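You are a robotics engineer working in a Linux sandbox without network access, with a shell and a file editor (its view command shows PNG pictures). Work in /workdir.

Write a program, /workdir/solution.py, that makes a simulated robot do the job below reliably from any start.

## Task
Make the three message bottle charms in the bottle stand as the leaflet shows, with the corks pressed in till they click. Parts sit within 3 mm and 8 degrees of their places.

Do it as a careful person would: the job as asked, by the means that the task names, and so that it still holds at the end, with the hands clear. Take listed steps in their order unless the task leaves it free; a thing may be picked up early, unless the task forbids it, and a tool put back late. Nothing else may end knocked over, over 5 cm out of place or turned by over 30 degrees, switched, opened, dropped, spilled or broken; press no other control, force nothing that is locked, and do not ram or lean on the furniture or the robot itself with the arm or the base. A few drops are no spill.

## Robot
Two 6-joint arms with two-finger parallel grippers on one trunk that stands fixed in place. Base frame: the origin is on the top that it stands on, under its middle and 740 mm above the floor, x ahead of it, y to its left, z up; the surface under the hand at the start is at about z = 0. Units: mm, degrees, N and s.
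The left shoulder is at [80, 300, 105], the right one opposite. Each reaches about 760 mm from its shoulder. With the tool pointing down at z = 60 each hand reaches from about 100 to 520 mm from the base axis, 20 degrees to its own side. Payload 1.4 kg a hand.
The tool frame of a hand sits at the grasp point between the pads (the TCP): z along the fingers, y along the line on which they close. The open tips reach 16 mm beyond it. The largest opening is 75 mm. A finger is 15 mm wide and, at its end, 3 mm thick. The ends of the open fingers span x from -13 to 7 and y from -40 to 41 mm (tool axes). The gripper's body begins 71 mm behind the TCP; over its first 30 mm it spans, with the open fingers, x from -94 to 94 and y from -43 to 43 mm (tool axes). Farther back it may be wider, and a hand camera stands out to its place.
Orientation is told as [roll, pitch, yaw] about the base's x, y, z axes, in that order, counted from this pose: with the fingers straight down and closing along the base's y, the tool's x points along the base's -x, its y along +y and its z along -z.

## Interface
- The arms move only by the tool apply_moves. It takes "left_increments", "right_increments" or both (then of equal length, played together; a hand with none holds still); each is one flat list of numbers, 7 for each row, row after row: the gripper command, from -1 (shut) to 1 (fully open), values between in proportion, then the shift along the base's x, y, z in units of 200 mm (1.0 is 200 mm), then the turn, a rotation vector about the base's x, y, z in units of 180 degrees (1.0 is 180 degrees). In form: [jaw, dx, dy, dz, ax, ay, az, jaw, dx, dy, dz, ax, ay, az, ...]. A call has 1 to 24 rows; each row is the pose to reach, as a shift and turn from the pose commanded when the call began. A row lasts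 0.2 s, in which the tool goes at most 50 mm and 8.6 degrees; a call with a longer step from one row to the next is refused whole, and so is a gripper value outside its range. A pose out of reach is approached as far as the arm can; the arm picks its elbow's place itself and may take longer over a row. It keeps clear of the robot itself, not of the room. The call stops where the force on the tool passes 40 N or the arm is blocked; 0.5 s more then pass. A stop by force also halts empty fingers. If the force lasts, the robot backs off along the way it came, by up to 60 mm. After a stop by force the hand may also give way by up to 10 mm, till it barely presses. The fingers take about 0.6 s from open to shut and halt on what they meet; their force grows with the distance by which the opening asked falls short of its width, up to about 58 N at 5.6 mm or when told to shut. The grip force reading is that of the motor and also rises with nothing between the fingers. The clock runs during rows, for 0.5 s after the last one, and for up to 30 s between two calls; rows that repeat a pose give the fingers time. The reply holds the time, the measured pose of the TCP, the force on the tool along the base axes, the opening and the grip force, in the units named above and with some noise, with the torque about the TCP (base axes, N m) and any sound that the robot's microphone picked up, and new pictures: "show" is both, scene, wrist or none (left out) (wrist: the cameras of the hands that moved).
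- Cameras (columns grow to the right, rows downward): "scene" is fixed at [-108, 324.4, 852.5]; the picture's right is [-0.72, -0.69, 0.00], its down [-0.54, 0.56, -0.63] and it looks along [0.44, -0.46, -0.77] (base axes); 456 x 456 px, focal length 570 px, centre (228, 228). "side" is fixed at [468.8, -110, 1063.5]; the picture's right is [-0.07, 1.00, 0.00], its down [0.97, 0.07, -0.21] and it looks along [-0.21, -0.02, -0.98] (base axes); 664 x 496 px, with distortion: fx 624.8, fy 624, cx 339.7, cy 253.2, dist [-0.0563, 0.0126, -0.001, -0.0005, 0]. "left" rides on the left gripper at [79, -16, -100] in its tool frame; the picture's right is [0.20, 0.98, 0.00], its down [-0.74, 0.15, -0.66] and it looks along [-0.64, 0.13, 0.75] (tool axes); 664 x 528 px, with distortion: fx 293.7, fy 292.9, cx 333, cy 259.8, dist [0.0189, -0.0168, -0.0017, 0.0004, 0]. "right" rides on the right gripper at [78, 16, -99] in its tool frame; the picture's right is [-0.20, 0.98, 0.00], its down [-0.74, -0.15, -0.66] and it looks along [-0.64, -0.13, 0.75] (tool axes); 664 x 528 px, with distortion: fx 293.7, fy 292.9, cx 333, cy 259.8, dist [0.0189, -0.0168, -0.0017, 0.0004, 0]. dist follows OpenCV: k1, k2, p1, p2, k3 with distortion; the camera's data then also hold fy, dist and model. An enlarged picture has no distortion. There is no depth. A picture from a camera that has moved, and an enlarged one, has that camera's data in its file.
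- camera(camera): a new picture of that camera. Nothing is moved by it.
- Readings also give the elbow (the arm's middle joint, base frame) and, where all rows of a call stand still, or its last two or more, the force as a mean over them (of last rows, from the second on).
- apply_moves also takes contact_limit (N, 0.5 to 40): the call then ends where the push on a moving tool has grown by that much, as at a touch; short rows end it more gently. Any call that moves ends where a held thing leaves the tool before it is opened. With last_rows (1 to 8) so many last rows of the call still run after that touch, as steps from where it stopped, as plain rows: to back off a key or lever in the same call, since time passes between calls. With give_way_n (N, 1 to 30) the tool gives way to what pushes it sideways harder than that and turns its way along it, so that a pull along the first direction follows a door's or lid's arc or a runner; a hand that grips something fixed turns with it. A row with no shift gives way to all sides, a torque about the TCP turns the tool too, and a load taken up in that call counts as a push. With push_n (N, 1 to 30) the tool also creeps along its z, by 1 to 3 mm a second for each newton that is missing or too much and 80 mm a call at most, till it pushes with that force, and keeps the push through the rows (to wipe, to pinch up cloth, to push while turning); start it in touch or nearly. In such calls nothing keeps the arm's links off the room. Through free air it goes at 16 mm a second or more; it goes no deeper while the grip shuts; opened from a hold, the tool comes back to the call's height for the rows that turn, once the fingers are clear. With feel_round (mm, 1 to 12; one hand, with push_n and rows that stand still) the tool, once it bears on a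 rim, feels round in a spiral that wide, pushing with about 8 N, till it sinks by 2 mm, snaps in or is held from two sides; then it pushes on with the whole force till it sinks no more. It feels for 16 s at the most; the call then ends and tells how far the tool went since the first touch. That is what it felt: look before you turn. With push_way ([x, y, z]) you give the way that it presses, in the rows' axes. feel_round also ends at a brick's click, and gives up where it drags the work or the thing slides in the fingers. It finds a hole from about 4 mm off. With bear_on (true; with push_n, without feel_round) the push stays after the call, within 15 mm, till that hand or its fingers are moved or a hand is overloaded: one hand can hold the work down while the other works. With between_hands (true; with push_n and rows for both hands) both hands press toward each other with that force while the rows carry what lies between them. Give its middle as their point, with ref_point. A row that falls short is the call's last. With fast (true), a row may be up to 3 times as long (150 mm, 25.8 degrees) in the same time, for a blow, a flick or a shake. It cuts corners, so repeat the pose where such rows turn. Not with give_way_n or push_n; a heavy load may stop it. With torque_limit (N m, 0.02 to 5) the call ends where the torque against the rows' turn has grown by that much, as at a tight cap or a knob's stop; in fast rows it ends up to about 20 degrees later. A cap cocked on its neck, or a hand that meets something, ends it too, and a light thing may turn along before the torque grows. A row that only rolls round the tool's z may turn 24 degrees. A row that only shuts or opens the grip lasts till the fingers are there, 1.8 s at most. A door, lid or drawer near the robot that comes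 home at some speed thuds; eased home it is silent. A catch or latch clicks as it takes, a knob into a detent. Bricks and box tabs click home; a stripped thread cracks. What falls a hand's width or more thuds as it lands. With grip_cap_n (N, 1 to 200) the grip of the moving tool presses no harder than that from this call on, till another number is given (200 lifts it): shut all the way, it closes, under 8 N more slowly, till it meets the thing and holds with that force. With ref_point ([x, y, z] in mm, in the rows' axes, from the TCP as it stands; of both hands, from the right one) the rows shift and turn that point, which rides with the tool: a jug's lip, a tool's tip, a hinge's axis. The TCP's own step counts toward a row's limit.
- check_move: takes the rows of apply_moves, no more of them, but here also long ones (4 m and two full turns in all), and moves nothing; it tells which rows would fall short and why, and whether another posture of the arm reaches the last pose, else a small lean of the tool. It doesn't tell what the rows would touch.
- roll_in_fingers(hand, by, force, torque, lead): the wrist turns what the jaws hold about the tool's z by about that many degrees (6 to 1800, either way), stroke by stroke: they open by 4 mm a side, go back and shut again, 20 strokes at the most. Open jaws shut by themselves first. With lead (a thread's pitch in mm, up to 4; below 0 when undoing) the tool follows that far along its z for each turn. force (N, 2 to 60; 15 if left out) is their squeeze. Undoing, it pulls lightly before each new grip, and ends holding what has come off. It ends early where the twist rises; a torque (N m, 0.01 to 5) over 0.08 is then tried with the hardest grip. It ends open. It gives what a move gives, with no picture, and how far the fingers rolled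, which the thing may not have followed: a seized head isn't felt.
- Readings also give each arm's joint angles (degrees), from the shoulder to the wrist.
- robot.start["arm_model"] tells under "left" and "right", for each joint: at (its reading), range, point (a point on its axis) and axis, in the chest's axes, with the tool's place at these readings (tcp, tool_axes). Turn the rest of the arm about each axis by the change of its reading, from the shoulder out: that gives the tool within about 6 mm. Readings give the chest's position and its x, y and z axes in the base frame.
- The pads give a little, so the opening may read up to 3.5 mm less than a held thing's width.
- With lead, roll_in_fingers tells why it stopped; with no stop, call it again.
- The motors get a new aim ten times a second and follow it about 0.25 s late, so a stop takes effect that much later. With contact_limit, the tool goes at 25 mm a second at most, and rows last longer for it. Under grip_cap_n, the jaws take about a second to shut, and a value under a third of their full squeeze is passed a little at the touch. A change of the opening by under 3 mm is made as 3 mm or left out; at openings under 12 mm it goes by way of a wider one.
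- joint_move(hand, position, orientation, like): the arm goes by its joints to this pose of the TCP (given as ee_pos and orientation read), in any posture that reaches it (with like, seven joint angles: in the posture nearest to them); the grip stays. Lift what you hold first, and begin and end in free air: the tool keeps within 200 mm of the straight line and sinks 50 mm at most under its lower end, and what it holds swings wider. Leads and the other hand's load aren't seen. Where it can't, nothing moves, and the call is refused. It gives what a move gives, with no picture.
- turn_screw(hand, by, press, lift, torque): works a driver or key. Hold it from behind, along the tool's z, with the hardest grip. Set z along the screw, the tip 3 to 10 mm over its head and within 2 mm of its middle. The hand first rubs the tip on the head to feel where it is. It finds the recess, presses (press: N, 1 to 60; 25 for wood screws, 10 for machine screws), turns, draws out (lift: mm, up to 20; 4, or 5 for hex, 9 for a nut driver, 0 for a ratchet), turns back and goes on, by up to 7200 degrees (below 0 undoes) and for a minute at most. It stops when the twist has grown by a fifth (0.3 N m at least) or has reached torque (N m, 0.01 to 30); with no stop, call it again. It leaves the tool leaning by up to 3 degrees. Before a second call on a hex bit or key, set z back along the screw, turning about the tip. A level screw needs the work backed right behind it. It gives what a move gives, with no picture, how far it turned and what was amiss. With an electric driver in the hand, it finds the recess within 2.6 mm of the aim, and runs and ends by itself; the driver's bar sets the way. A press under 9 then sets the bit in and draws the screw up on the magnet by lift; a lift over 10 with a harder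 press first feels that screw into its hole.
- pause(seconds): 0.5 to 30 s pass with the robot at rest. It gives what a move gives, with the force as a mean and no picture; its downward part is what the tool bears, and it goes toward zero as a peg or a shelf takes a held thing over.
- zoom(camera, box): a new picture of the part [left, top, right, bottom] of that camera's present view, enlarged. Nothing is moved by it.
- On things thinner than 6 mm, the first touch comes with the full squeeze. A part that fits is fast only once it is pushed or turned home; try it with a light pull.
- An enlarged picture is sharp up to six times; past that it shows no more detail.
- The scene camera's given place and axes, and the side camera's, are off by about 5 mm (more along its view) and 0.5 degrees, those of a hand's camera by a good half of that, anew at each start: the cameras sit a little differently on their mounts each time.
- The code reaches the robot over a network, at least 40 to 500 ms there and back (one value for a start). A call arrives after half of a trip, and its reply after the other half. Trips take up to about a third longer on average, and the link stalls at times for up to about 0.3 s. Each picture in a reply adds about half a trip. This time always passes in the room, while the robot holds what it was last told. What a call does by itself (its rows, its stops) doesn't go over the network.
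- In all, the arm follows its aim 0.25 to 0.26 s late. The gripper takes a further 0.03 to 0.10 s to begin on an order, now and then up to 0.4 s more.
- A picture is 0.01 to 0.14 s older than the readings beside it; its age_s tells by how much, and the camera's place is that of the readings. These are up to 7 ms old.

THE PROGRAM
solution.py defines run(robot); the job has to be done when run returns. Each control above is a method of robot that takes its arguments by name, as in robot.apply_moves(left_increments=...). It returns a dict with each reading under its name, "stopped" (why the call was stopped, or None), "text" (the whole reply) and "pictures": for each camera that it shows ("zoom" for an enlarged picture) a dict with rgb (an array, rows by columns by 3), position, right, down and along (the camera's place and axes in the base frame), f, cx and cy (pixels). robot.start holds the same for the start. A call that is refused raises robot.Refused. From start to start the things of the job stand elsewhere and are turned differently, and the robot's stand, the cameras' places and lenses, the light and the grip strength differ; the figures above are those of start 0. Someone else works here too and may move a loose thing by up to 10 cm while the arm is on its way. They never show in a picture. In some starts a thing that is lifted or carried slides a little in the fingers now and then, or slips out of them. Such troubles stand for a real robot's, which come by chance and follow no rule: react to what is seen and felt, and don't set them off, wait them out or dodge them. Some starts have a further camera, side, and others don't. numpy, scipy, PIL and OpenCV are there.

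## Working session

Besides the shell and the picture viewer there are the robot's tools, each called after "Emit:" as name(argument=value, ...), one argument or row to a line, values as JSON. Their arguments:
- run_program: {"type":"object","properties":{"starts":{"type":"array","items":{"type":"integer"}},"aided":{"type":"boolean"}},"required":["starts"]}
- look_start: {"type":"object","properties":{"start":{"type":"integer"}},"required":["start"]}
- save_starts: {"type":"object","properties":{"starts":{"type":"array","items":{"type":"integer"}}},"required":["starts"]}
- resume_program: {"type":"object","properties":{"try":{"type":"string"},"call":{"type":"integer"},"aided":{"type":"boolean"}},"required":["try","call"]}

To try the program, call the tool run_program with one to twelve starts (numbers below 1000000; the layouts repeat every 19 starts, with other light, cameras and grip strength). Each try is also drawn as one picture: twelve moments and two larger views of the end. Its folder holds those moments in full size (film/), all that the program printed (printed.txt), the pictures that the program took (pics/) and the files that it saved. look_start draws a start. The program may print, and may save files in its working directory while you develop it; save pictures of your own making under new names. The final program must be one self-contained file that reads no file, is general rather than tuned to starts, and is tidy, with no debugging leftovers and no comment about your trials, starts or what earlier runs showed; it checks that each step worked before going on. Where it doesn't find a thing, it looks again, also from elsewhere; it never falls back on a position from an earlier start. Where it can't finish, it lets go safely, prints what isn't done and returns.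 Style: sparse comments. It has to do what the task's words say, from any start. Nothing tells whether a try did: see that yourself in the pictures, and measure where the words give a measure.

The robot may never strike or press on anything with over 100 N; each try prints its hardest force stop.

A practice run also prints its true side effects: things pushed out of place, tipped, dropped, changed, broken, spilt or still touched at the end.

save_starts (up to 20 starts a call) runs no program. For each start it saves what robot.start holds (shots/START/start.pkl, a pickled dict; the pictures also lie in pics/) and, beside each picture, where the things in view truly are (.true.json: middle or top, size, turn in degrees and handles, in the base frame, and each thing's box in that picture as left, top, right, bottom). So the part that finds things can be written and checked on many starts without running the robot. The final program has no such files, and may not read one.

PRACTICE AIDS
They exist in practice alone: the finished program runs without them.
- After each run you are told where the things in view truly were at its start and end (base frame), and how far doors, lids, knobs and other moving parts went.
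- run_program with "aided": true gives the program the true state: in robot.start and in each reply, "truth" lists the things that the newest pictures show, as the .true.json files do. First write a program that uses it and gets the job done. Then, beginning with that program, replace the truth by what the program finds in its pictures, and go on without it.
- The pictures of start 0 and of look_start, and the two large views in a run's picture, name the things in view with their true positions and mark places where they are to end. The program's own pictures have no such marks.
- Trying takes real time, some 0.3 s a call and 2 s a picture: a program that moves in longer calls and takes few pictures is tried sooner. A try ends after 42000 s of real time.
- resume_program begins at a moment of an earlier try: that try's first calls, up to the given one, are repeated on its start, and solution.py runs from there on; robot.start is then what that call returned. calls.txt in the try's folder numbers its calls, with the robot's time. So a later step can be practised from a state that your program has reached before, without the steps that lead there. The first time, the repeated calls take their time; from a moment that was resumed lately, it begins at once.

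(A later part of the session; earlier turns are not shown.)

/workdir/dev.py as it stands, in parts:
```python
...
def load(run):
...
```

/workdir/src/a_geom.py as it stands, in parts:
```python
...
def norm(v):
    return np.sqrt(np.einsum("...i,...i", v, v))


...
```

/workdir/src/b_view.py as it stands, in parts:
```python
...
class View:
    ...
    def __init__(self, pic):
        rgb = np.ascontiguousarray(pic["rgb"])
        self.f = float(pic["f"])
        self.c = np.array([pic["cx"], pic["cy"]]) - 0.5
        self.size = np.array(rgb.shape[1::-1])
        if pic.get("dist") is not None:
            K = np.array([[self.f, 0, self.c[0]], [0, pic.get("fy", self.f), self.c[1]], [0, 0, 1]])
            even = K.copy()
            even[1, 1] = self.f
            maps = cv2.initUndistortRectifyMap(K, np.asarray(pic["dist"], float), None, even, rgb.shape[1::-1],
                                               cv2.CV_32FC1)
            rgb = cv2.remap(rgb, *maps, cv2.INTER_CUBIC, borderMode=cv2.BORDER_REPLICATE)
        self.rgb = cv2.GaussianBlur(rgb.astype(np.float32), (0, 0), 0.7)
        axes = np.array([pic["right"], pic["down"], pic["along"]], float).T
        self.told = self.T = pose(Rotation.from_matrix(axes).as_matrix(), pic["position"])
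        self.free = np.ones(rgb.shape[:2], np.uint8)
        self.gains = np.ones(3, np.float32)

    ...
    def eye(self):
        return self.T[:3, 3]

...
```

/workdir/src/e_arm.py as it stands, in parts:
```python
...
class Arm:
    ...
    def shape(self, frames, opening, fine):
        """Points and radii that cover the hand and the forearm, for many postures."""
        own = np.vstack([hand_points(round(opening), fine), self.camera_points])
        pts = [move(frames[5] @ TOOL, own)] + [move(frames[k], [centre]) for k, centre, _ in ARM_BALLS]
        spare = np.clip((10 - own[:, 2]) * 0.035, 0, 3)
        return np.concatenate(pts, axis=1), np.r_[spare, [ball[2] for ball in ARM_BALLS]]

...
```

```bash
cd /workdir && sed -n 1150,1680p solution.py
```

```text
class Arm:
    """One arm: its commands, its readings, and the true poses behind them."""

    def __init__(self, robot, hand, estimate):
        self.robot, self.hand, self.estimate = robot, hand, estimate
        self.side = 1 if hand == "left" else -1
        self.base = shift((60, 300 * self.side, 0))
        self.reply, self.jaw, self.lash, self.travelled = robot.start, 1.0, 0.0, 0.0
        self.command = read_pose(robot.start, hand)
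        self.q = self.aim
        self.mount = inv(self.command) @ View(robot.start["pictures"][hand]).told
        block = self.mount[:3, 3] + (4, 0, -10)
        ball = 20 * unit(grid(*[(-1, 0, 1)] * 3))
        self.camera_points = np.vstack([block + ball, np.linspace(block, (-10, block[1], -125), 6)])
        self.gains, self.tints = np.ones(3, np.float32), []
        self.held, self.taken, self.grasp, self.lead = None, np.eye(4), np.eye(4), np.zeros(3)
        self.snapped = self.crept = False

    @property
    def errors(self):
        return self.estimate[self.hand]

    @property
    def opening(self):
        return self.reply[self.hand + "_gripper_width"]

    @property
    def force(self):
        return np.array(self.reply.get(self.hand + "_mean force", self.reply[self.hand + "_ft_force"]))

    def foot(self, errors):
        return self.base @ nudge(errors[ERROR["foot"]])

    def true_pose(self, q, errors=None, torque=None):
        errors = self.errors if errors is None else errors
        q = q + joint_error(errors, loads(q) if torque is None else torque, self.lash)
        return self.foot(errors) @ fk(q) @ nudge(errors[ERROR["drift"]])

    def joints_at(self, reading):
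        return ik(inv(self.base) @ reading, reached=True)

    def joints_for(self, T):
        """The readings at which the tool truly stands at T."""
        errors = self.errors
        q = ik(inv(self.foot(errors)) @ T @ inv(nudge(errors[ERROR["drift"]])))
        return q - joint_error(errors, loads(q - errors[ERROR["offset"]]), self.lash)

    @property
    def tool(self):
        return self.true_pose(self.q)

    @property
    def lens(self):
        """The camera's pose in the tool's frame."""
        return nudge(self.errors[ERROR["mount"]]) @ self.mount

    def frames(self, q):
        return self.foot(self.errors) @ np.array(links(q + joint_error(self.errors, loads(q), 0.0)))

    def shape(self, frames, opening, fine):
        """Points and radii that cover the hand and the forearm, for many postures."""
        own = np.vstack([hand_points(round(opening), fine), self.camera_points])
        pts = [move(frames[5] @ TOOL, own)] + [move(frames[k], [centre]) for k, centre, _ in ARM_BALLS]
        spare = np.clip((10 - own[:, 2]) * 0.035, 0, 3)
        return np.concatenate(pts, axis=1), np.r_[spare, [ball[2] for ball in ARM_BALLS]]

    def parked(self, which):
        frames = links(PARKED)
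        return [(move(self.base @ frames[k], centre), radius) for k, centre, radius in which]

    def note(self, reply):
        self.reply = reply
        for sound in re.findall("snap|click|pop", str(reply.get("heard"))):
            self.snapped = sound != "pop"
        self.arrive(self.joints_at(read_pose(reply, self.hand)))

    def arrive(self, q):
        self.lash = float(np.clip(self.lash + (q[0] - self.q[0]) / 0.08, -1, 1))
        self.travelled += np.abs(q - self.q).max()
        self.q = q

    def follow(self, path, jaws=None, **options):
        """Plays rows of joint angles; gives the reason if the robot stopped them."""
        poses = self.base @ fk(np.array(path))
        jaws = [self.jaw] * len(poses) if jaws is None else jaws
        for k in range(0, len(poses), 24):
            rows = [[jaw, *(T[:3, 3] - self.command[:3, 3]) / 200, *rotvec(T[:3, :3] @ self.command[:3, :3].T) / 180]
                    for jaw, T in zip(jaws[k:k + 24], poses[k:k + 24])]
            try:
                reply = self.robot.apply_moves(**{self.hand + "_increments": np.ravel(rows).tolist()}, **options)
            except self.robot.Refused as refusal:
                raise Trouble(f"a move was refused: {refusal}")
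            self.command, self.jaw = poses[k + len(rows) - 1], jaws[k + len(rows) - 1]
            if not reply["stopped"]:
                for q in path[k:k + len(rows)]:
                    if abs(q[0] - self.q[0]) > 0.5:
                        self.arrive(q)
            self.note(reply)
            short = re.findall(r"short by ([\d.]+) mm", reply["text"])
            if reply["stopped"] or max(map(float, short), default=0) > 2.5:
                self.command = read_pose(reply, self.hand)
                return reply["stopped"] or "the pose is out of reach"
        return None

    def check_command(self):
        """In free air: brings the pose that is thought to be commanded in line with the readings."""
        reading = read_pose(self.reply, self.hand)
        far, turned = gap(self.command, reading)
        self.command = blend(self.command, reading, 1.0 if self.crept or far > 7 or turned > 2.5 else 0.15)
        self.crept = False

    @property
    def aim(self):
        """The joint angles that are commanded."""
        return self.joints_at(self.command)

    def straight(self, T, step):
        """Joint angles along a straight line to a true pose."""
        A = self.true_pose(self.aim)
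        far, turned = gap(A, T)
        n = int(max(far / step, turned / min(7.0, step / 2))) + 1
        return self.joints_for(np.array([blend(A, T, (k + 1) / n) for k in range(n)]))

    def line(self, T, step=15.0, **options):
        """A straight move to a true pose; gives the reason if it was stopped."""
        path = self.straight(shift(self.lead) @ T, step)
        if slack(path).min() < -1:
            raise Trouble("a straight move is out of reach")
        return self.follow([*path, path[-1]], **options)

    def approach(self, *poses, step=10.0):
        """Goes through poses in free air, and learns on the way how far the tool trails its command."""
        for T in poses:
            stopped = self.line(T, step)
            if stopped:
                raise Trouble(f"the {self.hand} arm was stopped: {stopped}")
            self.lead = np.clip(self.lead + 0.65 * self.short_of(T), -4, 4)

    def wiggle(self, T):
        """Circles round a pose that the tool presses toward, so that a part that has caught on a rim slips in."""
        circles = np.repeat([1.5, 2.5, 0], [8, 8, 2])[:, None] * bearing(np.arange(18) * 45.0)
        return self.follow(self.joints_for(shift(self.lead + self.short_of(T) * (1, 1, 0) + circles) @ T))

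    def short_of(self, T):
        """The way that the fingertips or the held part still have to go to a pose."""
        point = EZ * 12 if self.held is None else self.grasp[:3, 3]
        return move(T, point) - move(self.tool, point)

    def rise(self, T):
        """Goes up toward a pose as far as the joints allow."""
        path, self.lead = np.clip(self.straight(T, 10.0), LOW, HIGH), np.zeros(3)
        path = [self.aim, *path[np.isfinite(path).all(1)]]
        self.go_freely(path[1:] + path[-1:])

    def go_freely(self, path):
        stopped = self.follow(path)
        if stopped:
            raise Trouble(f"the {self.hand} arm was stopped: {stopped}")
        self.check_command()

    def swing(self, stops):
        """Goes through sets of joint angles, in rows as long as are allowed."""
        path, q, self.lead = [], self.aim, np.zeros(3)
        for goal in stops:
            n = 1
            while True:
                steps = np.linspace(q, goal, n + 1)
                poses = fk(steps)
                if all(far < 38 and turned < 7.8 for far, turned in map(gap, poses, poses[1:])):
                    break
                n += 1
            path += list(steps[1:])
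            q = goal
        self.go_freely(path + [q])

    def set_opening(self, mm, rows=2, **options):
        jaw = float(np.clip(2 * mm / FULL_OPENING - 1, -1, 1))
        self.follow([self.aim] * rows, [jaw] * rows, **options)

    def holds(self):
        least = 2 * self.held.radius - 6
        if self.opening > least and self.reply["stopped"]:
            self.set_opening(0)
        return self.opening > least

    def push(self, newtons):
        self.crept = True
        self.follow([self.aim] * 8, push_n=newtons)

    def ease_off(self):
        """Takes back most of the way by which a push has crept past what it pressed on."""
        self.command = read_pose(self.reply, self.hand) @ shift(EZ * np.clip(SOFTNESS * self.force[2], 0, 32))
        self.lead = np.zeros(3)
        self.line(self.tool @ shift(EZ * 4), 6.0)

    def balance(self, view):
        """Sets the camera's colours so that the boards' felt is neutral."""
        for name in set(view.matched) - {"stand"}:
            own = grid(np.arange(-100, 101, 10), [-110, -90, 0, 10, 110], [FELT_Z])
            uv = view.pixels(move(self.estimate.place(name), own))
            felt = sample(view.rgb, uv)[view.sees(uv)] + 1
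            self.tints += list(felt[:, 1:2] / felt)
        if self.tints:
            view.gains = self.gains = np.median(self.tints, axis=0).astype(np.float32)

    def mask(self, view):
        T = view.T @ inv(self.lens)
        for solid in fingers(self.opening) + BODY:
            view.hide(move(T, solid), 1.0)

    def picture(self):
        """A wide picture, and the camera's pose as a function of this arm's errors."""
        view = View(self.robot.camera(camera=self.hand)["pictures"][self.hand])
        q = self.joints_at(view.told @ inv(self.mount))
        torque = loads(q)
        self.estimate.age(self.hand, self.travelled)
        self.travelled = 0.0

        def camera(errors):
            return self.true_pose(q, errors, torque) @ nudge(errors[ERROR["mount"]]) @ self.mount

        view.T = camera(self.errors)
        self.mask(view)
        return view, camera

    def enlarge(self, wide, pts, most=6.0):
        """An enlarged picture round some points of a wide one."""
        uv = wide.pixels(pts)
        half = np.clip(((uv.max(0) - uv.min(0)) / wide.size).max(), 1 / most, 1) * (wide.size - 1) / 2
        middle = np.clip((uv.max(0) + uv.min(0)) / 2, half, wide.size - 1 - half)
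        box = np.round(np.r_[middle - half, middle + half]).astype(int).tolist()
        view = View(self.robot.zoom(camera=self.hand, box=box)["pictures"]["zoom"])
        view.T, view.gains = wide.T @ inv(wide.told) @ view.told, self.gains
        self.mask(view)
        return view


# ---------------------------------------------------------------- finding ways

RINGS = grid([-75, -25, 25, 75], [-50], [FELT_Z + 7])
# The table's far, left and right edges from the stand; walls or furniture may rise there.
TABLE = (425, 684, -640)
SEARCH = ((50, 0, 270), (80, 70, 270), (80, -70, 270), (120, 0, 300), (0, 0, 260), (70, 0, 320), (150, 0, 270))


def outside(d):
    """Distance from a box, given the distances from its pairs of faces."""
    return norm(np.maximum(d, 0)) + np.minimum(d.max(-1), 0)


def box_distance(own, y, a, b, top):
    return outside(np.stack([np.abs(own[..., 0]) - a, np.abs(own[..., 1] - y) - b, own[..., 2] - top], axis=-1))


class Cell:
    """Both arms and what stands round them."""

    def __init__(self, robot):
        self.robot, self.estimate = robot, Estimate()
        self.arms = {hand: Arm(robot, hand, self.estimate) for hand in ("right", "left")}
        self.leaflet, self.parts, self.cloth, self.astray = None, [], Cloth(), set()
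        self.shunned = None  # a place round which the stand and its charms may be anywhere
        self.random = np.random.default_rng(0)

    def other(self, arm):
        return self.arms["left" if arm.hand == "right" else "right"]

    def ground(self, pts):
        """Height of the table, board or rack under some points."""
        z = np.zeros(np.shape(pts)[:-1])
        for name, place in self.estimate.places().items():
            x, y, _ = np.moveaxis(move(inv(place), pts), -1, 0)
            for middle, a, b, top in fixture_boxes(name) + [(0, *FELT, FELT_Z)] * (name != "stand"):
                z = np.maximum(z, top * ((np.abs(x) < a) & (np.abs(y - middle) < b)))
        return z

    def behind_leaflet(self, pts):
        x, y, z = np.moveaxis(move(inv(self.leaflet), pts), -1, 0)
        return -outside(np.stack([np.abs(x) - 214, 0.45 * z - 0.89 * y - 1, z - 270], axis=-1))

    def distance(self, pts, skip=(), cloth=12.0):
        """Distance from points to the nearest thing on the table; the fabric may be entered by some mm."""
        shape, pts = pts.shape[:-1], pts.reshape(-1, 3)
        d = np.minimum(pts[:, 2], np.hypot(pts[:, 0] - 8 + 0.22 * np.maximum(pts[:, 2] - 100, 0), pts[:, 1]) - 58)
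        if self.leaflet is None:
            limits = [d, pts[:, 2] - 80, 0.9 * (400 - pts[:, 0]) + 0.45 * pts[:, 2], 380 - pts[:, 1], 840 + pts[:, 1]]
            return np.min(limits, axis=0).reshape(shape)
        x, y = (pts[:, :2] - self.estimate["stand"][:2]).T
        d = np.min([d, -self.behind_leaflet(pts), TABLE[0] - x, TABLE[1] - y, y - TABLE[2]], axis=0)
        if self.shunned is not None:
            d = np.minimum(d, box_distance(move(inv(self.shunned), pts), 0, 170, 120, 98))
        low = pts[:, 2] < 115
        near, e = pts[low], d[low]
        e = np.minimum(e, self.cloth.distance(near) + cloth)
        for name, place in self.estimate.places().items():
            own = move(inv(place), near)
            close = (own[:, 2] < 65) & (np.abs(own[:, :2]).max(1) < 175)
            gaps = [box_distance(own[close], *box) for box in fixture_boxes(name)]
            if name == "scroll board":
                gaps += [norm(own[close] - ring) - 10 for ring in RINGS]
            e[close] = np.minimum(e[close], np.min(gaps, axis=0))
        for part in self.parts:
            if part not in skip:
                close = np.flatnonzero(np.abs(near[:, 1] - part.place[1]) < part.reach + 45)
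                close = close[np.abs(near[close] - part.place).max(1) < part.reach + 45]
                if len(close):
                    e[close] = np.minimum(e[close], part.distance(near[close]))
        d[low] = e
        return d.reshape(shape)

    def room_for(self, arm, q, opening, skip=(), fine=True):
        """Free room round the arm at each set of joint angles; far below zero where they are out of range."""
        q = np.asarray(q).reshape(-1, 6)
        room = np.full(len(q), -99.0)
        balls = self.other(arm).parked(ARM_BALLS + UPPER_BALLS + [(5, (440, 0, 410), 115)])
        for chunk in np.array_split(np.flatnonzero(slack(q) > 0), len(q) // 300 + 1):
            if len(chunk):
                frames = arm.frames(q[chunk])
                pts, radii = arm.shape(frames, opening, fine)
                d = (self.distance(pts, skip) - radii).min(1)
                pts, radii = arm.shape(frames, opening, False)
                for centre, radius in balls:
                    d = np.minimum(d, (norm(pts - centre) - radii).min(1) - radius - 5)
                hand = move(frames[5] @ TOOL, np.vstack([arm.camera_points[:27], skin(BODY[0], 45), [(0, 0, 16)]]))
                for k, centre, radius in ARM_BALLS + UPPER_BALLS:
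                    if k < 3:
                        d = np.minimum(d, norm(hand - move(frames[k], [centre])).min(1) - radius - (6 if k else 30))
                room[chunk] = d
        return room

    def way(self, arm, goal):
        """Sets of joint angles to go through, clear of everything."""
        start, skip = np.clip(arm.aim, LOW + 0.1, HIGH - 0.1), [arm.held]

        def room(q):
            free = self.room_for(arm, q, arm.opening, skip)
            if arm.held is not None:
                carried = move(arm.true_pose(q) @ arm.grasp, arm.held.points())
                free = np.minimum(free, self.distance(carried, skip).min(1))
            return free

        ends = room(np.array([start, goal]))

        def tightest(stops):
            """The least room on a way, leaving out what its ends make unavoidable."""
            q = np.vstack([np.linspace(a, b, int(np.abs(a - b).max() / 2.0) + 2)
                           for a, b in zip([start] + stops, stops)])
            tips = arm.true_pose(q)[:, :3, 3]
            lowest = np.minimum(*[min(tips[k, 2], 95) - 8 + 0.6 * norm(tips - tips[k]) for k in (0, -1)])
            too_low = (np.minimum(lowest, 100) - tips[:, 2]).max()
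            gone = [np.maximum(np.abs(q - q[k]).max(1) * 2, norm(tips - tips[k])) for k in (0, -1)]
            need = np.minimum(*[min(end, 15) - 0.5 + 0.12 * far for end, far in zip(ends, gone)])
            free = room(q)
            return free[free < need].min(initial=99.0 if too_low < 0 else 7 - too_low / 15)

        def raised(q, by):
            T = arm.true_pose(q)
            for inward in (0, 0.5, 1.0):
                back = unit((arm.base[:3, 3] - T[:3, 3]) * (1, 1, 0)) * by * inward
                up = np.clip(arm.joints_for(shift(EZ * by + back) @ T), LOW + 1, HIGH - 1)
                if np.isfinite(up).all():
                    return up
            return q

        tries = [[goal]] + [[raised(start, a), raised(goal, b), goal]
                            for a, b in ((30, 30), (70, 70), (0, 110), (110, 0), (120, 120))]
        best = (-99.0, None)
        for k in range(90):
            if k < len(tries):
                stops = tries[k]
            else:
                middle = np.clip((start + goal) / 2 + self.random.normal((0, -15, -10, 0, 0, 0), 14), LOW + 1, HIGH - 1)
                a, b = self.random.uniform(5, 90, 2)
                stops = [raised(start, a), middle, raised(goal, b), goal]
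            best = max(best, (tightest(stops), stops), key=lambda way: way[0])
            if best[0] > max(22 - 0.6 * max(k - 10, 0), 4):
                return best[1]
        return None

    def travel(self, arm, goal):
        stops = self.way(arm, goal) if slack(goal) > 0 else None
        if stops is None:
            raise Trouble(f"no free way for the {arm.hand} arm")
        arm.swing(stops)

    def park(self, arm):
        if np.abs(arm.q - PARKED).max() > 3:
            self.travel(arm, PARKED)

    def look(self, arm):
        """A wide picture whose pose is fitted to the fixtures."""
        view, camera = arm.picture()
        if arm.held is not None:
            view.hide(move(arm.tool @ arm.grasp, arm.held.points()), 3.0)
        view.matched, lost = self.estimate.update(view, arm.hand, camera)
        for name in RACKS:
            if name in lost or (name not in self.estimate.known and (name != "stand" or view.matched)):
                if self.estimate.find(view, arm.hand, camera, name):
                    view.matched.append(name)
        self.astray = self.astray.union(lost).difference(view.matched)
        arm.balance(view)
        return view

    def clear_view(self, eye, target):
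        """How far the line of sight to a point passes from everything but the part that is there."""
        line = target + unit(eye - target) * np.arange(16, norm(eye - target), 5.0)[:, None]
        return self.distance(line, [part for part in self.parts if part.distance(target) < 3], cloth=6.0).min()

    def viewpoints(self, arm, target, distance, slant=0.0, unlike=(), across=None):
        """Joint angles from which the hand's camera has a point in plain view, best first."""
        rays = np.array([-turn(EZ, b) @ turn(EY, a) @ EZ for a in range(0, 61, 10)
                         for b in range(0, 360, 30 if a else 360)])
        rolls = turn(EZ, np.arange(0, 360, 15.0))
        sight = unit(arm.lens[:3, :3] @ (0, -0.42, 1))
        frames, costs = [], []
        for ray in rays:
            R = along_axis(ray) @ rolls @ along_axis(sight).T
            frames.append(pose(R, target - ray * distance - R @ arm.lens[:3, 3]))
            cost = abs(angle(ray, -EZ) - slant) + (0 if across is None else max(40 - angle(ray, across), 0))
            if self.leaflet is not None:
                cost += 4 * np.clip(9 - self.clear_view(target - ray * distance, target), 0, 15)
            costs.append(cost)
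        q = arm.joints_for(np.concatenate(frames))
        cost = np.repeat(costs, len(rolls)) + 0.08 * np.abs(q - arm.q).max(1)
        for seen in unlike:
            cost += 0.5 * np.maximum(70 - np.abs(q - seen).max(1), 0)
        q, cost = q[slack(q) > 2], cost[slack(q) > 2]
        q = q[np.argsort(cost)[:300]]
        return q[self.room_for(arm, q, arm.opening, fine=False) > 25]

    def look_at(self, arm, target, distance, **options):
        self.park(self.other(arm))
        for q in self.viewpoints(arm, target, distance, **options)[:4]:
            stops = self.way(arm, q)
            if stops is not None:
                arm.swing(stops)
                return self.look(arm)
        return None

    def seek_stand(self, arm):
        """Looks round from higher up for a stand that did not show in its place."""
        self.shunned, used = self.estimate.place("stand"), []
        try:
            for x, y, distance in SEARCH:
                self.look_at(arm, self.shunned[:3, 3] + (x, y, 0), distance, slant=10, unlike=used)
                used.append(arm.q)
                if "stand" not in self.astray:
                    return
        finally:
            self.shunned = None
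        raise Trouble("the stand was not found again")

    def map_room(self):
        """Finds the boards, the stand and the leaflet, and calibrates both arms on them."""
        views = []
        tours = {"right": [(320, -480), (300, -250), (360, -20), (340, -400), (300, -200), (330, -600)],
                 "left": [(340, 40), (380, 120), (320, -40), (360, 20)]}
        for hand, targets in tours.items():
            arm, used = self.arms[hand], []
            for k, target in enumerate(targets * 2):
                if k >= len(targets) and len(self.estimate.known) == len(RACKS):
                    break
                distance = 370 if k < 3 else 300
                view = self.look_at(arm, np.array([*target, 0.0]), distance, slant=10 * (k % 3), unlike=used)
                used.append(arm.q)
                if view is not None and view.matched:
                    views.append(view)
        missing = set(RACKS) - self.estimate.known
        if missing:
            raise Trouble("not found: " + ", ".join(missing))
        self.leaflet = find_leaflet(views, self.estimate.places())
        for view in views:
            self.cloth.carve(view)


# ---------------------------------------------------------------- keeping track of parts

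COUNTS = {"bottle": 3, "cork": 3, **{colour: 1 for colour in CHROMA}}
LEVELS = (STAND_TOP, 20.0, 18.0, FELT_Z, 0.0)
FLOORS = (STAND_FLOOR, BOARD[2])


def new_part(look):
    kind = "pearl" if look in PEARLS else "scroll" if look in CHROMA else look
    return Part(kind, look if look in CHROMA else None, np.eye(4))


def off_ray(view, point, other):
    """Distance of a point from the line of sight to another."""
    return norm(np.cross(unit(other - view.eye), point - view.eye))


class Watch(Cell):
    """Finds the loose parts and keeps their poses up to date."""

    def __init__(self, robot):
        super().__init__(robot)
        self.rejected, self.last_seen, self.installed = [], {}, {}

    def missing(self):
        return [look for look, count in COUNTS.items() if sum(part.look == look for part in self.parts) < count]

    def look(self, arm):
        """A wide picture; the parts, and the pictures of them, keep their places beside the nearest fixture."""
        before = self.estimate.places()
        view = super().look(arm)
        for part in self.parts:
            nearest = min(before, key=lambda name: norm(part.place - before[name][:3, 3]))
            name = nearest if part.home is None else "stand"
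            change = self.estimate.place(name) @ inv(before[name])
            if part.home is not None or norm(move(change, part.place) - part.place) < 12:
                part.T = change @ part.T
                if part.view is not None:
                    part.view.T = change @ part.view.T
        return view

    @staticmethod
    def zoom(arm, wide, *balls):
        """An enlarged picture that holds some balls, each given as (middle, radius)."""
        ring = bearing(np.arange(0, 360, 30.0))
        return arm.enlarge(wide, np.vstack([point + half * ring @ along_axis(point - wide.eye).T
                                            for point, half in balls]))

    def resting(self, part, view, point, axis, along=0.0):
        """The pose of a part that rests on something, with one point of its axis in the line of sight to a point."""
        ray = unit(point - view.eye)
        for level in LEVELS:
            place = view.eye + ray * (level + part.depth(axis) + along * axis[2] - view.eye[2]) / ray[2] - along * axis
            if self.ground(place) > level - 0.6:
                break
        return pose(along_axis(axis), place)
```

```bash
cd /workdir && cat > top.py <<'E'
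"""top.py run standx standy: zoom pictures of a final-build run that look down into the stand's bottles."""
import sys, glob, json, cv2, numpy as np
run, sx, sy = sys.argv[1], float(sys.argv[2]), float(sys.argv[3])
ims = []
for j in sorted(glob.glob(f'runs/{run}/pics/*zoom*.json')):
    d = json.load(open(j)); eye = np.array(d['position'])
    im = cv2.imread(j[:-4] + 'png'); h, w = im.shape[:2]
    ray = np.array(d['along']) + np.array(d['right']) * (w / 2 - d['cx']) / d['f'] + np.array(d['down']) * (h / 2 - d['cy']) / d['f']
    ray /= np.linalg.norm(ray)
    hit = eye + ray * (70 - eye[2]) / ray[2]
    slot = int(round((sy + 56 - hit[1]) / 56))
    if ray[2] < -0.985 and abs(hit[0] - sx) < 35 and 0 <= slot <= 2:
        s = min(h, w); im = im[(h - s) // 2:(h + s) // 2, (w - s) // 2:(w + s) // 2]
        im = cv2.resize(im, (200, 200), interpolation=cv2.INTER_AREA)
        cv2.putText(im, '%s slot %d' % (j.split('/')[-1][:3], slot), (3, 14), 0, 0.5, (0, 255, 255), 1)
        ims.append(im)
while len(ims) % 6: ims.append(ims[0] * 0)
cv2.imwrite('v/a.png', np.vstack([np.hstack(ims[k:k + 6]) for k in range(0, len(ims), 6)]))
print(len(ims))
E
python3 top.py 058_start708 217 -297
```

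```text
18
```

View /workdir/v/a.png

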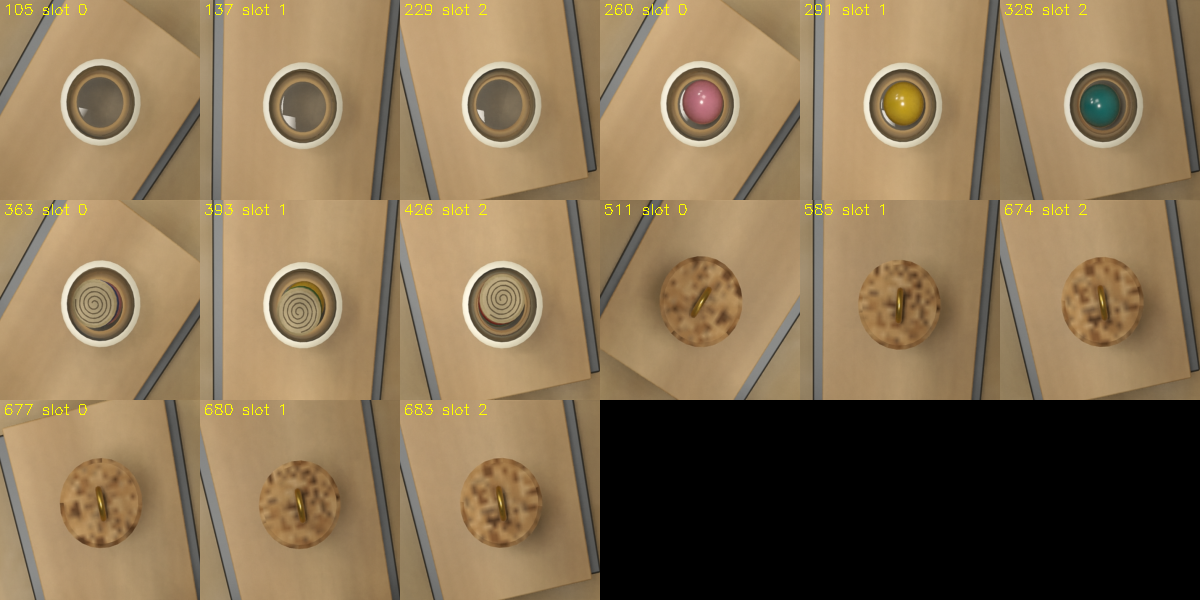

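```bash
cd /workdir && sed -n 1680,2140p solution.py
```

```text
        return pose(along_axis(axis), place)

    def holes(self):
        """The mouth, radius and floor height of every hole."""
        return [(move(place, (x, y, top)), radius, STAND_FLOOR if name == "stand" else BOARD[2])
                for name, place in self.estimate.places().items()
                for y, _, _, top, xs, radius in RACKS[name] for x in xs]

    def seat(self, part):
        """Uses that a part stands or lies on a level face, where its fitted pose agrees with that."""
        def impose(k, error, doubt):
            gain = part.P @ k / (k @ part.P @ k + doubt ** 2)
            part.T, part.P = shifted(part.T, gain * error), part.P - np.outer(gain, k @ part.P)

        under = self.ground(move(part.T, np.outer([-0.7, 0, 0.7, -1.2, 1.2], EZ * part.reach)))
        slope_allowed = 0.2 if part.kind == "bottle" and np.ptp(under) < 1 else 0.09
        upright, lying = abs(part.axis[2]) > 0.993, abs(part.axis[2]) < slope_allowed and np.ptp(under[:3]) < 1
        if upright:
            for k in (0, 1):
                impose(np.eye(6)[3 + k], np.degrees(np.cross(part.axis, EZ * np.sign(part.axis[2]))[k]), 0.05)
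        elif lying:
            impose(np.r_[0, 0, 0, unit(np.cross(EZ, part.axis))], np.degrees(part.axis[2]), 0.3)
        pts = move(part.T, part.points())
        low = pts[pts[:, 2] < pts[:, 2].min() + 1.0].mean(0)
        low[2] = part.place[2] - part.depth(part.axis)
        doubt = part.P[:3, 2] / (part.P[2, 2] + 0.25 ** 2)
        errors = [level - low[2] for level in {*LEVELS, *FLOORS, *self.supports(part, low)}
                  if np.isclose(self.supports(part, low + doubt * (level - low[2])), level).any()]
        error = min(errors, key=abs, default=-99)
        afloat = 6.0 if part.kind == "bottle" and (upright or lying) else 1.5
        if -afloat - 3 * math.sqrt(part.P[2, 2]) < error < 1.5 + 5 * math.sqrt(part.P[2, 2]):
            impose(np.eye(6)[2], error, 0.25)

    def supports(self, part, low):
        """The heights that a part's lowest point may have at some place."""
        heights = list(self.ground(low + grid([-3, 3], [-3, 3], [0])))
        for mouth, radius, floor in self.holes():
            if norm((low - mouth)[:2]) < 6 and part.axis[2] > 0.99:
                heights += [floor] if radius > part.radius else [mouth[2] - 8] * (part.kind == "cork")
        return heights

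    def identify(self, arm, wide, look, point, direction):
        """Takes an enlarged picture of a spotted place; gives the part that is there, if any."""
        part = new_part(look)
        if direction is EZ:
            poses = [self.resting(part, wide, point, EZ, 29.0)]
        else:
            across = None if direction is None else np.cross(direction, point - wide.eye)
            poses = [self.resting(part, wide, point, axis) for axis in part.axes(across)]
        reach = 18 if part.kind == "bottle" and direction is not EZ else 8
        scores, places = part.slide(wide, poses, reach)
        if scores.max() < 0.25:
            return None
        view = self.zoom(arm, wide, (places[scores.argmax()], part.reach + 18))
        quality, part.T, part.P = part.locate(view, poses, reach, spread(5, 8))
        if not part.plausible(view, part.T, quality) or any(other.distance(part.place) < 0 for other in self.parts):
            return None
        part.score, part.view = quality, view
        self.seat(part)
        return part

    def scan(self, arm, wide, middle, half):
        """Adds the parts that a wide picture shows round a point and that are not known yet."""
        self.cloth.carve(wide)
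        holes = [mouth for mouth, _, _ in self.holes()]
        for strength, look, point, direction in spot(wide, COUNTS, middle, half):
            wanted = look in self.missing()
            known = [part for part in self.parts if part.look == look or part.home is not None or not wanted]
            line = point + unit(wide.eye - point) * np.arange(-25, 90, 4.0)[:, None]
            misses = sum(look == name and norm(point - at) < 12 for name, at in self.rejected)
            if (any(part.distance(line).min() < 5 for part in known) or self.behind_leaflet(point) > 3
                    or (look == "cork" and min(off_ray(wide, hole, point) for hole in holes) < 9)
                    or (not wanted and strength < (0.62 if look == "cork" else 0.48))
                    or misses >= (3 if wanted else 1)):
                continue
            part = self.identify(arm, wide, look, point, direction)
            if part is None:
                self.rejected.append((look, point))
            else:
                self.parts.append(part)

    def survey(self, wanted, near=None):
        """Looks over the table, beginning near a point, till the wanted parts are found."""
        stand = self.estimate.place("stand")
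        stops = [("right", (300, 40)), ("right", (120, 100)), ("right", (-100, 100)), ("left", (-200, 60)),
                 ("left", (-380, 130)), ("right", (420, 120)), ("right", (380, -40)), ("right", (150, -60)),
                 ("right", (0, 170)), ("right", (-120, -60)), ("left", (-380, -30)), ("left", (-250, 200))]
        stops = [(self.arms[hand], move(stand, (*at, 0))) for hand, at in stops]
        if near is not None:
            stops = [(self.nearest_arm(near), near * (1, 1, 0))] + sorted(stops, key=lambda stop: norm(stop[1] - near))
        for k, (arm, target) in enumerate(stops * 2):
            if not set(wanted) & set(self.missing()) and (near is not None or k >= 5):
                return
            wide = self.look_at(arm, target, 330 if k < len(stops) else 270, slant=30 if k < len(stops) else 12)
            if wide is not None:
                self.scan(arm, wide, wide.eye, 420)

    def nearest_arm(self, point):
        return min(self.arms.values(), key=lambda arm: norm(point - arm.base[:3, 3]) + 60 * arm.side)

    def inspect(self, part):
        """Fits a part afresh in a close picture, together with its last one; forgets it if it isn't there."""
        across = None if part.view is None else part.place - part.view.eye
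        for slant in (28, 42, 12):
            for arm in (self.nearest_arm(part.place), self.other(self.nearest_arm(part.place))):
                wide = self.look_at(arm, part.place, 200, slant=slant, across=across)
                if wide is not None:
                    break
            else:
                continue
            view = self.zoom(arm, wide, (part.place, part.reach + 16))
            axes = part.axes()
            if part.kind == "bottle":
                axes = axes[(np.abs(axes @ part.axis) > 0.92) | (axes[:, 2] == 1)]
            poses = [part.T] + [pose(along_axis(axis, part.T[:3, :3]), part.place) for axis in axes]
            quality, T, P = part.locate(view, poses, 9, spread(5, 8), part.view)
            if part.plausible(view, T, quality):
                part.T, part.P, part.score, part.view, part.sure = T, P, quality, view, True
                self.seat(part)
                twins = [other for other in self.parts if other is not part and other.distance(part.place) < 0]
                if any(other.home is not None for other in twins):
                    break
                self.parts = [other for other in self.parts if other not in twins]
                self.scan(arm, wide, part.place, 130)
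                return True
            if quality < 0.35 and slant != 28:
                break
        self.forget(part)
        return False

    def weed(self):
        """Where more parts of a sort are known than there are, takes a closer look at the least clear ones."""
        for look, count in COUNTS.items():
            for _ in range(4):
                alike = [part for part in self.parts if part.look == look]
                doubtful = [part for part in alike if not part.sure and part.home is None]
                if len(alike) > count and doubtful:
                    self.inspect(min(doubtful, key=lambda part: part.score))

    def forget(self, part):
        self.parts = [other for other in self.parts if other is not part]
        self.rejected, self.last_seen[part.look] = [], part.place

    def follow_up(self, part, view, reach=5):
        """Corrects a part's pose by one more picture; tells whether it is still there."""
        start = pose(part.T[:3, :3], part.slide(view, [part.T], reach)[1][0])
        share, T, P = part.fit(view, part.T, part.P + spread(0.8, 1.0), start)
        quality = (share + part.agreement(view, T)) / 2
        if quality < 0.4:
            return False
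        part.T, part.P, part.view = pose(along_axis(T[:3, 2], part.T[:3, :3]), T[:3, 3]), P, view
        return True

    def gauge(self, arm, view):
        """Measures how the held part sits between the fingers: as it was taken, unless it has clearly slid."""
        part, tool = arm.held, view.T @ inv(arm.lens)
        pad, axes, part.shaded = shift((0, 0, 10)), np.kron(np.eye(2), tool[:3, :3]), True
        turns = [0] if part.kind == "pearl" else [0, *np.arange(-90, -1, 6.0), *np.arange(6, 91, 6.0)]
        poses = [tool @ pad @ pose(turn(EY, a)) @ inv(pad) @ arm.taken for a in turns]
        scores, places = part.slide(view, poses, 9)
        likely = dict.fromkeys([0, *np.argsort(0.002 * np.abs(turns) - part.evidence(view, poses, scores))[:3]])
        fits = []
        for slid, k in [(False, 0)] + [(True, k) for k in likely]:
            start = pose(poses[k][:3, :3], places[k]) if slid else poses[0]
            mm = max(0.7, norm(start[:3, 3] - poses[k][:3, 3]))
            pitch = 3.0 if k or part.kind == "bottle" else 0.2
            share, T, _ = part.fit(view, poses[k], axes @ spread((mm, 0.6, mm), (0.6, pitch, 0.6)) @ axes.T, start)
            quality = (share + part.agreement(view, T)) / 2
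            toll = 0.03 * slid + 0.04 * (k > 0) + 0.0015 * angle(T[:3, 2], poses[0][:3, 2])
            fits.append((part.evidence(view, [T], [quality])[0] - toll, quality, slid, T))
        part.shaded = False
        _, quality, slid, T = max(fits, key=lambda fit: fit[0])
        if quality < 0.3:
            raise Trouble(f"the {part} does not show in the fingers")
        part.T, arm.grasp = T, inv(tool) @ T
        if slid:
            arm.taken = arm.grasp
        return quality


# ---------------------------------------------------------------- choosing grasps

# With their costs: where along its axis a part is held, and where on the pads.
ALONG = {"bottle": {19: 0, 8: 5, -3: 9, -12: 14, -20: 22}, "cork": {0: 0}, "scroll": {10: 0, 0: 14}, "pearl": {0: 0}}
PADS = {(0, 8): 0, (0, 10): 1, (0, 12): 3, (2, 12): 5, (-2, 12): 5, (0, 13.5): 8, (3, 13): 10, (-3, 13): 10}
LEANS = (0, 10, 20, 30, 36, 40, 44, 48, 52, 56, 64, 76, 90, 104, 118, 132)
SPINS = turn(EZ, np.arange(0, 360, 7.5))
HOVER = 42.0
FABRIC_GAP = 22.0  # fingers that shut nearer to the fabric may catch it
# How high a part's middle ends above the mouth that it goes into.
SEATED = {"bottle": 29.0 + STAND_FLOOR - STAND_TOP, "pearl": -48.0, "scroll": -27.0, "cork": 6.0}

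Hold = collections.namedtuple("Hold", "cost tool opening fabric")
Target = collections.namedtuple("Target", "poses costs touched final")
Plan = collections.namedtuple("Plan", "cost arm pick target")


def above(tool, by):
    """Tool poses moved as nearly upward as the gap between the fingers allows."""
    across = tool[..., :3, 1]
    return shift(by * unit(EZ - across * across[..., 2:])) @ tool


def ease(q):
    """Degrees left to a joint limit or to the stretched arm."""
    return np.minimum(slack(q), np.nan_to_num(0.6 * (q[..., 2] + 70), nan=-99.0))


@functools.lru_cache(None)
def grasps(kind):
    """Ways to hold a part: (cost, angle between its axis and the fingers, its pose in the tool's frame)."""
    return [(dear + shallow, abs(lean), inv(pose(tool_frame(0, lean), EZ * along - tool_frame(0, lean) @ (x, 0, z))))
            for lean in sorted({*LEANS, *np.negative(LEANS)}, key=abs) for along, dear in ALONG[kind].items()
            for (x, z), shallow in PADS.items() if x == 0 or lean != 0]


def end_grasps():
    """Ways to pinch a lying part by its ends."""
    return [(20 + shallow, 90, pose(turn(EX, way), (x, 0, z - 2))) for way in (-90, 90)
            for (x, z), shallow in PADS.items()]


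def as_held(part, grasp):
    """A grasp as the pads square it up; a pearl has no axis of its own, so the tool's is taken."""
    axis = unit(grasp[:3, 2] * ((0, 1, 0) if abs(grasp[1, 2]) > 0.7 else (1, 0, 1)))
    return pose(DOWN if part.kind == "pearl" else along_axis(axis, grasp[:3, :3]), grasp[:3, 3] * (1, 0, 1))


class Planner(Watch):
    """Chooses how a part is taken and where it is put next."""

    def __init__(self, robot):
        super().__init__(robot)
        self.tried = []

    def holds(self, arm, tools, costs, openings, skip, below=np.inf):
        """Those of some tool poses that the arm reaches with room to spare, as (index, hold), cheapest first."""
        costs = costs + 0.4 * np.degrees(np.abs(np.arcsin(tools[:, 2, 1].clip(-1, 1))))
        index = np.flatnonzero((tools[:, 2, 2] < -0.3) & (np.abs(tools[:, 2, 1]) < 0.52) & (costs < below))
        tools = tools[index]
        q, hover = arm.joints_for(tools), arm.joints_for(above(tools, HOVER + 8))
        spare = np.minimum(ease(q), ease(hover) + 2)
        costs = costs[index] + 0.5 * np.maximum(15 - spare, 0) + 0.02 * np.abs(q[:, 3:] - (60, 0, 0)).sum(1)
        for tool in self.tried:
            costs = costs + 20 * ((norm(tools[:, :3, 3] - tool[:3, 3]) < 20)
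                                  & ((tools[:, :3, :3] * tool[:3, :3]).sum((1, 2)) > 2.85))
        if arm.held is not None:
            costs = costs + np.fmin(1.5 * np.abs(q - arm.joints_for(above(arm.tool, -HOVER))).max(1), 12)
        waiting = np.flatnonzero((spare > 3) & (costs < below))
        waiting, ready, size = waiting[np.argsort(costs[waiting])], [], 16
        while len(waiting) or ready:
            if ready and (not len(waiting) or ready[0][0] <= costs[waiting[0]]):
                total, k, *rest = heapq.heappop(ready)
                yield index[k], Hold(total, tools[k], *rest)
                continue
            chunk, waiting, size = waiting[:size], waiting[size:], min(2 * size, 256)
            chunk = chunk[self.room_for(arm, hover[chunk], openings[0], skip, fine=False) > 9]
            for extra, opening in enumerate(openings):
                rough = chunk[self.room_for(arm, q[chunk], opening, skip, fine=False) > 0.8]
                if len(rough):
                    room = self.room_for(arm, q[rough], opening, skip)
                    between = grid([-18, 7], np.array([-0.5, 0, 0.5]) * opening, [16])
                    swept = move(tools[rough], np.vstack([hand_points(round(opening), False), between]))
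                    fabric = self.cloth.distance(swept.reshape(-1, 3)).reshape(len(rough), -1).min(1)
                    totals = (costs[rough] + 4 * extra ** 2 + 2 * np.clip(5 - room, 0, 5) ** 1.7
                              + 4 * np.maximum(FABRIC_GAP - fabric, 0))
                    for n in np.flatnonzero((room > 0.8) & (totals < below)):
                        heapq.heappush(ready, (totals[n], rough[n], opening, fabric[n]))
                    chunk = np.setdiff1d(chunk, rough[room > 3.5])

    def putting(self, arm, part, grasp, target, below=np.inf):
        """The best hold in which a part reaches a target, or None."""
        openings, skip = np.minimum(part.width(grasp) + np.array([16, 8]), FULL_OPENING), [part, *target.touched]
        holds = self.holds(arm, target.poses @ inv(grasp), target.costs, openings, skip, below)
        return next((hold for _, hold in holds), None)

    def mouth(self, kind, slot):
        """The middle of the opening that a kind of part goes into."""
        if kind == "bottle":
            return move(self.estimate.place("stand"), (HOLES[slot], 0, STAND_TOP))
        return move(self.installed["bottle", slot].T, EZ * 29)

    def in_stand(self, part, grasp, slot, measured=False):
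        """The target at which a held part is let go in the stand, if this grasp allows one."""
        tips = move(inv(grasp), hand_points(round(2 * part.radius), False)[:, :3])
        tips = tips[norm(tips[:, :2]) < 26, 2].min()
        z = {"bottle": SEATED["bottle"], "pearl": 1.2 - tips, "scroll": max(2.0 - tips, -1.0),
             "cork": SEATED["cork"]}[part.kind]
        fits = {"bottle": tips > -13, "pearl": True, "scroll": z < 8,
                "cork": tips > (-5.6 if measured else -3.1) and angle(grasp[:3, 2], -EZ) < 9}[part.kind]
        askew = np.abs(wrap(heading(SPINS[:, :, 0]), 180)) * (measured and part.kind == "cork")
        poses = pose(self.estimate.place("stand")[:3, :3] @ SPINS, self.mouth(part.kind, slot) + EZ * z)
        touched = [other for other in self.parts if other.home == slot]
        return Target(poses, 40 * (askew > 1) + 0.3 * askew, touched, True) if fits else None

    def free_spots(self, part, size):
        """Level places in the right arm's easy reach with so much free room, and their costs."""
        right = self.arms["right"].base[:3, 3]
        pts = [grid(np.arange(160, 480, 24), np.arange(-640, 120, 24), [0])]
        if size < 15:
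            pts += [move(self.estimate.place("bottle board"), grid([-28, 28], [-50, 60], [0]))]
        pts = np.vstack(pts)
        pts = pts[np.abs(norm(pts - right) - 305) < 125]
        pts[:, 2] = self.ground(pts)
        ring = bearing(np.arange(0, 360, 30.0))
        level = np.all([self.ground(pts + r * d) == pts[:, 2] for d in ring for r in (size / 2, size)], axis=0)
        around = np.array([pts + (size + 8) * d + EZ * 8 for d in ring] + [pts + EZ * 8])
        pts = pts[level & (self.distance(around, [part], cloth=-10.0).min(0) > 7.5)]
        crowd = np.min([norm((pts - other.place)[:, :2]) - other.reach for other in self.parts if other is not part]
                       + [np.full(len(pts), 99)], axis=0)
        stand = box_distance(move(inv(self.estimate.place("stand")), pts), 0, 84, 30, 99)
        pits = np.min([norm((pts - mouth)[:, :2]) - radius for mouth, radius, _ in self.holes()], axis=0)
        keep = (crowd > 24) & (stand > 35) & (pits > size + 2)
        costs = (0.2 * np.maximum(50 - crowd, 0) + 0.01 * norm(pts - part.place)
                 + 0.01 * norm(pts - self.mouth("bottle", 1)) + 0.08 * np.maximum(norm(pts - right) - 380, 0))
        return pts[keep], costs[keep]

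    def put_aside(self, part, axis=EZ, drops=(0,)):
        """The target of all free spots for a part with its axis so, from which it may have to drop by some mm."""
        pts, costs = self.free_spots(part, 11 if axis is EZ else part.reach + 8)
        spins = SPINS[::2] @ along_axis(axis, np.eye(3) if axis is EZ else part.T[:3, :3])
        poses = [pose(spins, (pts + EZ * (part.depth(axis) + drop))[:, None]).reshape(-1, 4, 4) for drop in drops]
        costs = [np.repeat(costs + 3 * drop, len(spins)) for drop in drops]
        return Target(np.vstack(poses), np.concatenate(costs), [], False)

    def picks(self, arm, part, choice, costs, below=np.inf):
        """The number and the best hold of each grasp that has a cost and can be taken, cheapest first."""
        numbers, known = np.flatnonzero(np.isfinite(costs)), set()
        if len(numbers) and norm(part.place - arm.base[:3, 3]) < 720:
            tools = part.T @ pose(SPINS) @ inv(np.array([choice[k][2] for k in numbers]))[:, None]
            openings = part.width(choice[0][2]) + np.array([14, 8, 5])
            costs = np.repeat(costs[numbers], len(SPINS))
            for k, hold in self.holds(arm, tools.reshape(-1, 4, 4), costs, openings, [part], below):
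                if k // len(SPINS) not in known:
                    known.add(k // len(SPINS))
                    yield numbers[k // len(SPINS)], hold

    def direct(self, part, slot, stage, staged, below=np.inf):
        """The cheapest plan that ends in the stand, or upright at the stage, whose holds are kept in staged."""
        standing, best, ends = part.kind == "pearl" or part.axis[2] > 0.98, None, []
        for cost, lean, grasp in grasps(part.kind):
            end_on = part.kind == "bottle" and angle(grasp[:3, 2], self.arms["right"].mount[:3, 3] - grasp[:3, 3]) < 15
            cost, ways = cost + 0.15 * lean * standing + 8 * end_on, []
            if lean <= (40 if standing and part.kind != "pearl" else 56):
                home = self.in_stand(part, as_held(part, grasp), slot)
                ways = [(cost + 0.5 * max(lean - 15, 0), home)] * (home is not None) + [(cost + 30, stage)]
            ends.append(ways)
        for arm in self.arms.values():
            left = arm.hand == "left"
            prices = [[(cost + (43 if target.final else 3) * left, target) for cost, target in ways] for ways in ends]
            least = np.array([min([cost for cost, _ in ways], default=np.inf) for ways in prices])
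            for k, pick in self.picks(arm, part, grasps(part.kind), least, below):
                if pick.cost >= below:
                    break
                grasp = as_held(part, grasps(part.kind)[k][2])
                for cost, target in prices[k]:
                    cost += pick.cost - least[k]
                    if cost >= below:
                        continue
                    if target.final:
                        put = self.putting(arm, part, grasp, target, below - cost)
                    elif (arm.hand, k) in staged:
                        put = staged[arm.hand, k]
                    else:
                        put = staged[arm.hand, k] = self.putting(arm, part, grasp, target, 45)
                    if put is not None and cost + put.cost < below:
                        below = cost + put.cost
                        best = Plan(below, arm, pick, None if target.final else target)
        return best

    def plan(self, part, slot):
        """The next move for a part: on its way to the stand, unless it first has to be cleared of the fabric."""
        best = self.route(part, slot)
        if abs(part.axis[2]) < 0.5 and (best is None or best.pick.fabric < FABRIC_GAP - 4):
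            return self.clearing(part, -np.inf if best is None else best.pick.fabric + 4) or best
        return best

    def route(self, part, slot):
        """Straight into the stand if that is easy, else upright to a free spot, else laid down to point better."""
        stage, staged = self.put_aside(part), {}
        best = self.direct(part, slot, stage, staged)
        if part.kind == "pearl" or part.axis[2] > 0.98 or (best is not None and best.cost < 75):
            return best
        spare = None
        for choice in (grasps(part.kind), end_grasps()):
            below = np.inf if best is None else best.cost - 15
            for there, relay in self.relays(part, choice, below):
                here, part.T = part.T, there
                after = self.direct(part, slot, stage, staged, min(below - relay.cost, 75))
                part.T, spare = here, spare or relay
                if after is not None:
                    return relay._replace(cost=relay.cost + after.cost)
        return best or spare

    def easy_picks(self, part, choice, below):
        """The cheapest ways to take a lying part with either arm, as (hold, arm, grasp)."""
        costs = np.array([cost + 0.1 * abs(90 - lean) for cost, lean, _ in choice])
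        picks = [(pick, arm, choice[k][2]) for arm in self.arms.values()
                 for k, pick in itertools.islice(self.picks(arm, part, choice, costs, below), 12)]
        return sorted(picks, key=lambda row: row[0].cost)

    def relays(self, part, choice, below):
        """Poses in which a lying part can be laid down again, each with the plan for that."""
        picks = self.easy_picks(part, choice, min(below, 130))
        for there in self.lying_places(part) if picks else ():
            target = Target(there @ pose(SPINS), np.zeros(len(SPINS)), [], False)
            for pick, arm, grasp in picks:
                put = self.putting(arm, part, grasp, target, min(below - pick.cost, 30))
                if put is not None:
                    yield there, Plan(pick.cost + put.cost, arm, pick, target)
                    break

    def clearing(self, part, fabric):
        """A plan that only moves a part to a better place close by, with the fingers this far from the fabric."""
        for pick, arm, _ in self.easy_picks(part, grasps(part.kind), np.inf):
            if pick.fabric > fabric:
                grasp = inv(pick.tool) @ part.T
                target = self.close_by(part, grasp, 120)
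                if self.putting(arm, part, grasp, target) is not None:
                    return Plan(pick.cost, arm, pick, target)
        return None

    def close_by(self, part, grasp, most, turned=180):
        """The target of free places within some distance and turn, best off the fabric and toward the right arm."""
        along, right = move(inv(grasp), EZ * 12)[2], self.arms["right"].base[:3, 3]
        pivot, steps = move(part.T, EZ * along), grid(*[np.arange(-most, most + 1, 12.0)] * 2, [0])
        pts = pivot + steps[norm(steps) <= most]
        pts[:, 2] = self.ground(pts) + part.radius
        poses = pose(SPINS[::2] @ along_axis(EX, part.T[:3, :3]), pts[:, None]).reshape(-1, 4, 4) @ shift(-along * EZ)
        spine = move(poses, np.outer(np.linspace(-1, 1, 5), EZ * (part.reach - part.radius)))
        room = self.distance(spine + 12 * EZ, [part], cloth=99.0).min(1) - part.radius
        level = np.all([np.isclose(self.ground(spine + (part.radius + 4) * d), spine[..., 2] - part.radius)
                        for d in bearing(np.arange(0, 360, 45.0))], axis=(0, 2))
        fabric = np.maximum(50 - self.cloth.distance(spine.reshape(-1, 3)), 0).reshape(-1, 5)
        away = poses[:, :3, 3] - right
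        costs = (fabric.mean(1) + fabric[:, 0 if along > 0 else -1] + 2 * np.maximum(11 - room, 0)
                 + 0.1 * np.maximum(norm(away) - 380, 0)
                 + 0.15 * np.abs(wrap(heading(poses[:, :3, 2]) - heading(away), 180)))
        keep = level & (room > 5) & (angle(poses[:, :3, 2], part.axis) <= turned)
        return Target(poses[keep], costs[keep], [], False)

    def lying_places(self, part):
        """Poses in which a part may be laid down to be stood up from there."""
        pts, costs = self.free_spots(part, part.reach + 8)
        chosen = []
        for point in pts[np.argsort(costs + 0.05 * np.abs(pts[:, 1] + 60) - 0.5 * pts[:, 2])]:
            if len(chosen) < 5 and all(norm(point - other) > 45 for other in chosen):
                chosen.append(point)
        for yaw in (0, 45, -45, 90, -90, 135, -135, 180):
            for point in chosen:
                axis = bearing(heading(self.arms["right"].base[:3, 3] - point) + yaw)
                yield pose(along_axis(axis), point + EZ * part.depth(axis))


# ---------------------------------------------------------------- handling parts

SQUEEZE = {"bottle": 35, "pearl": 14, "scroll": 10, "cork": 25}
IN_GRIP, ON_TOP = (10, 15, 20, 24), (12, 20, 26, 30, 30)
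NUDGES = np.vstack([np.zeros((2, 3)), 1.5 * bearing(np.array([0.0, 120, 240]))])
```

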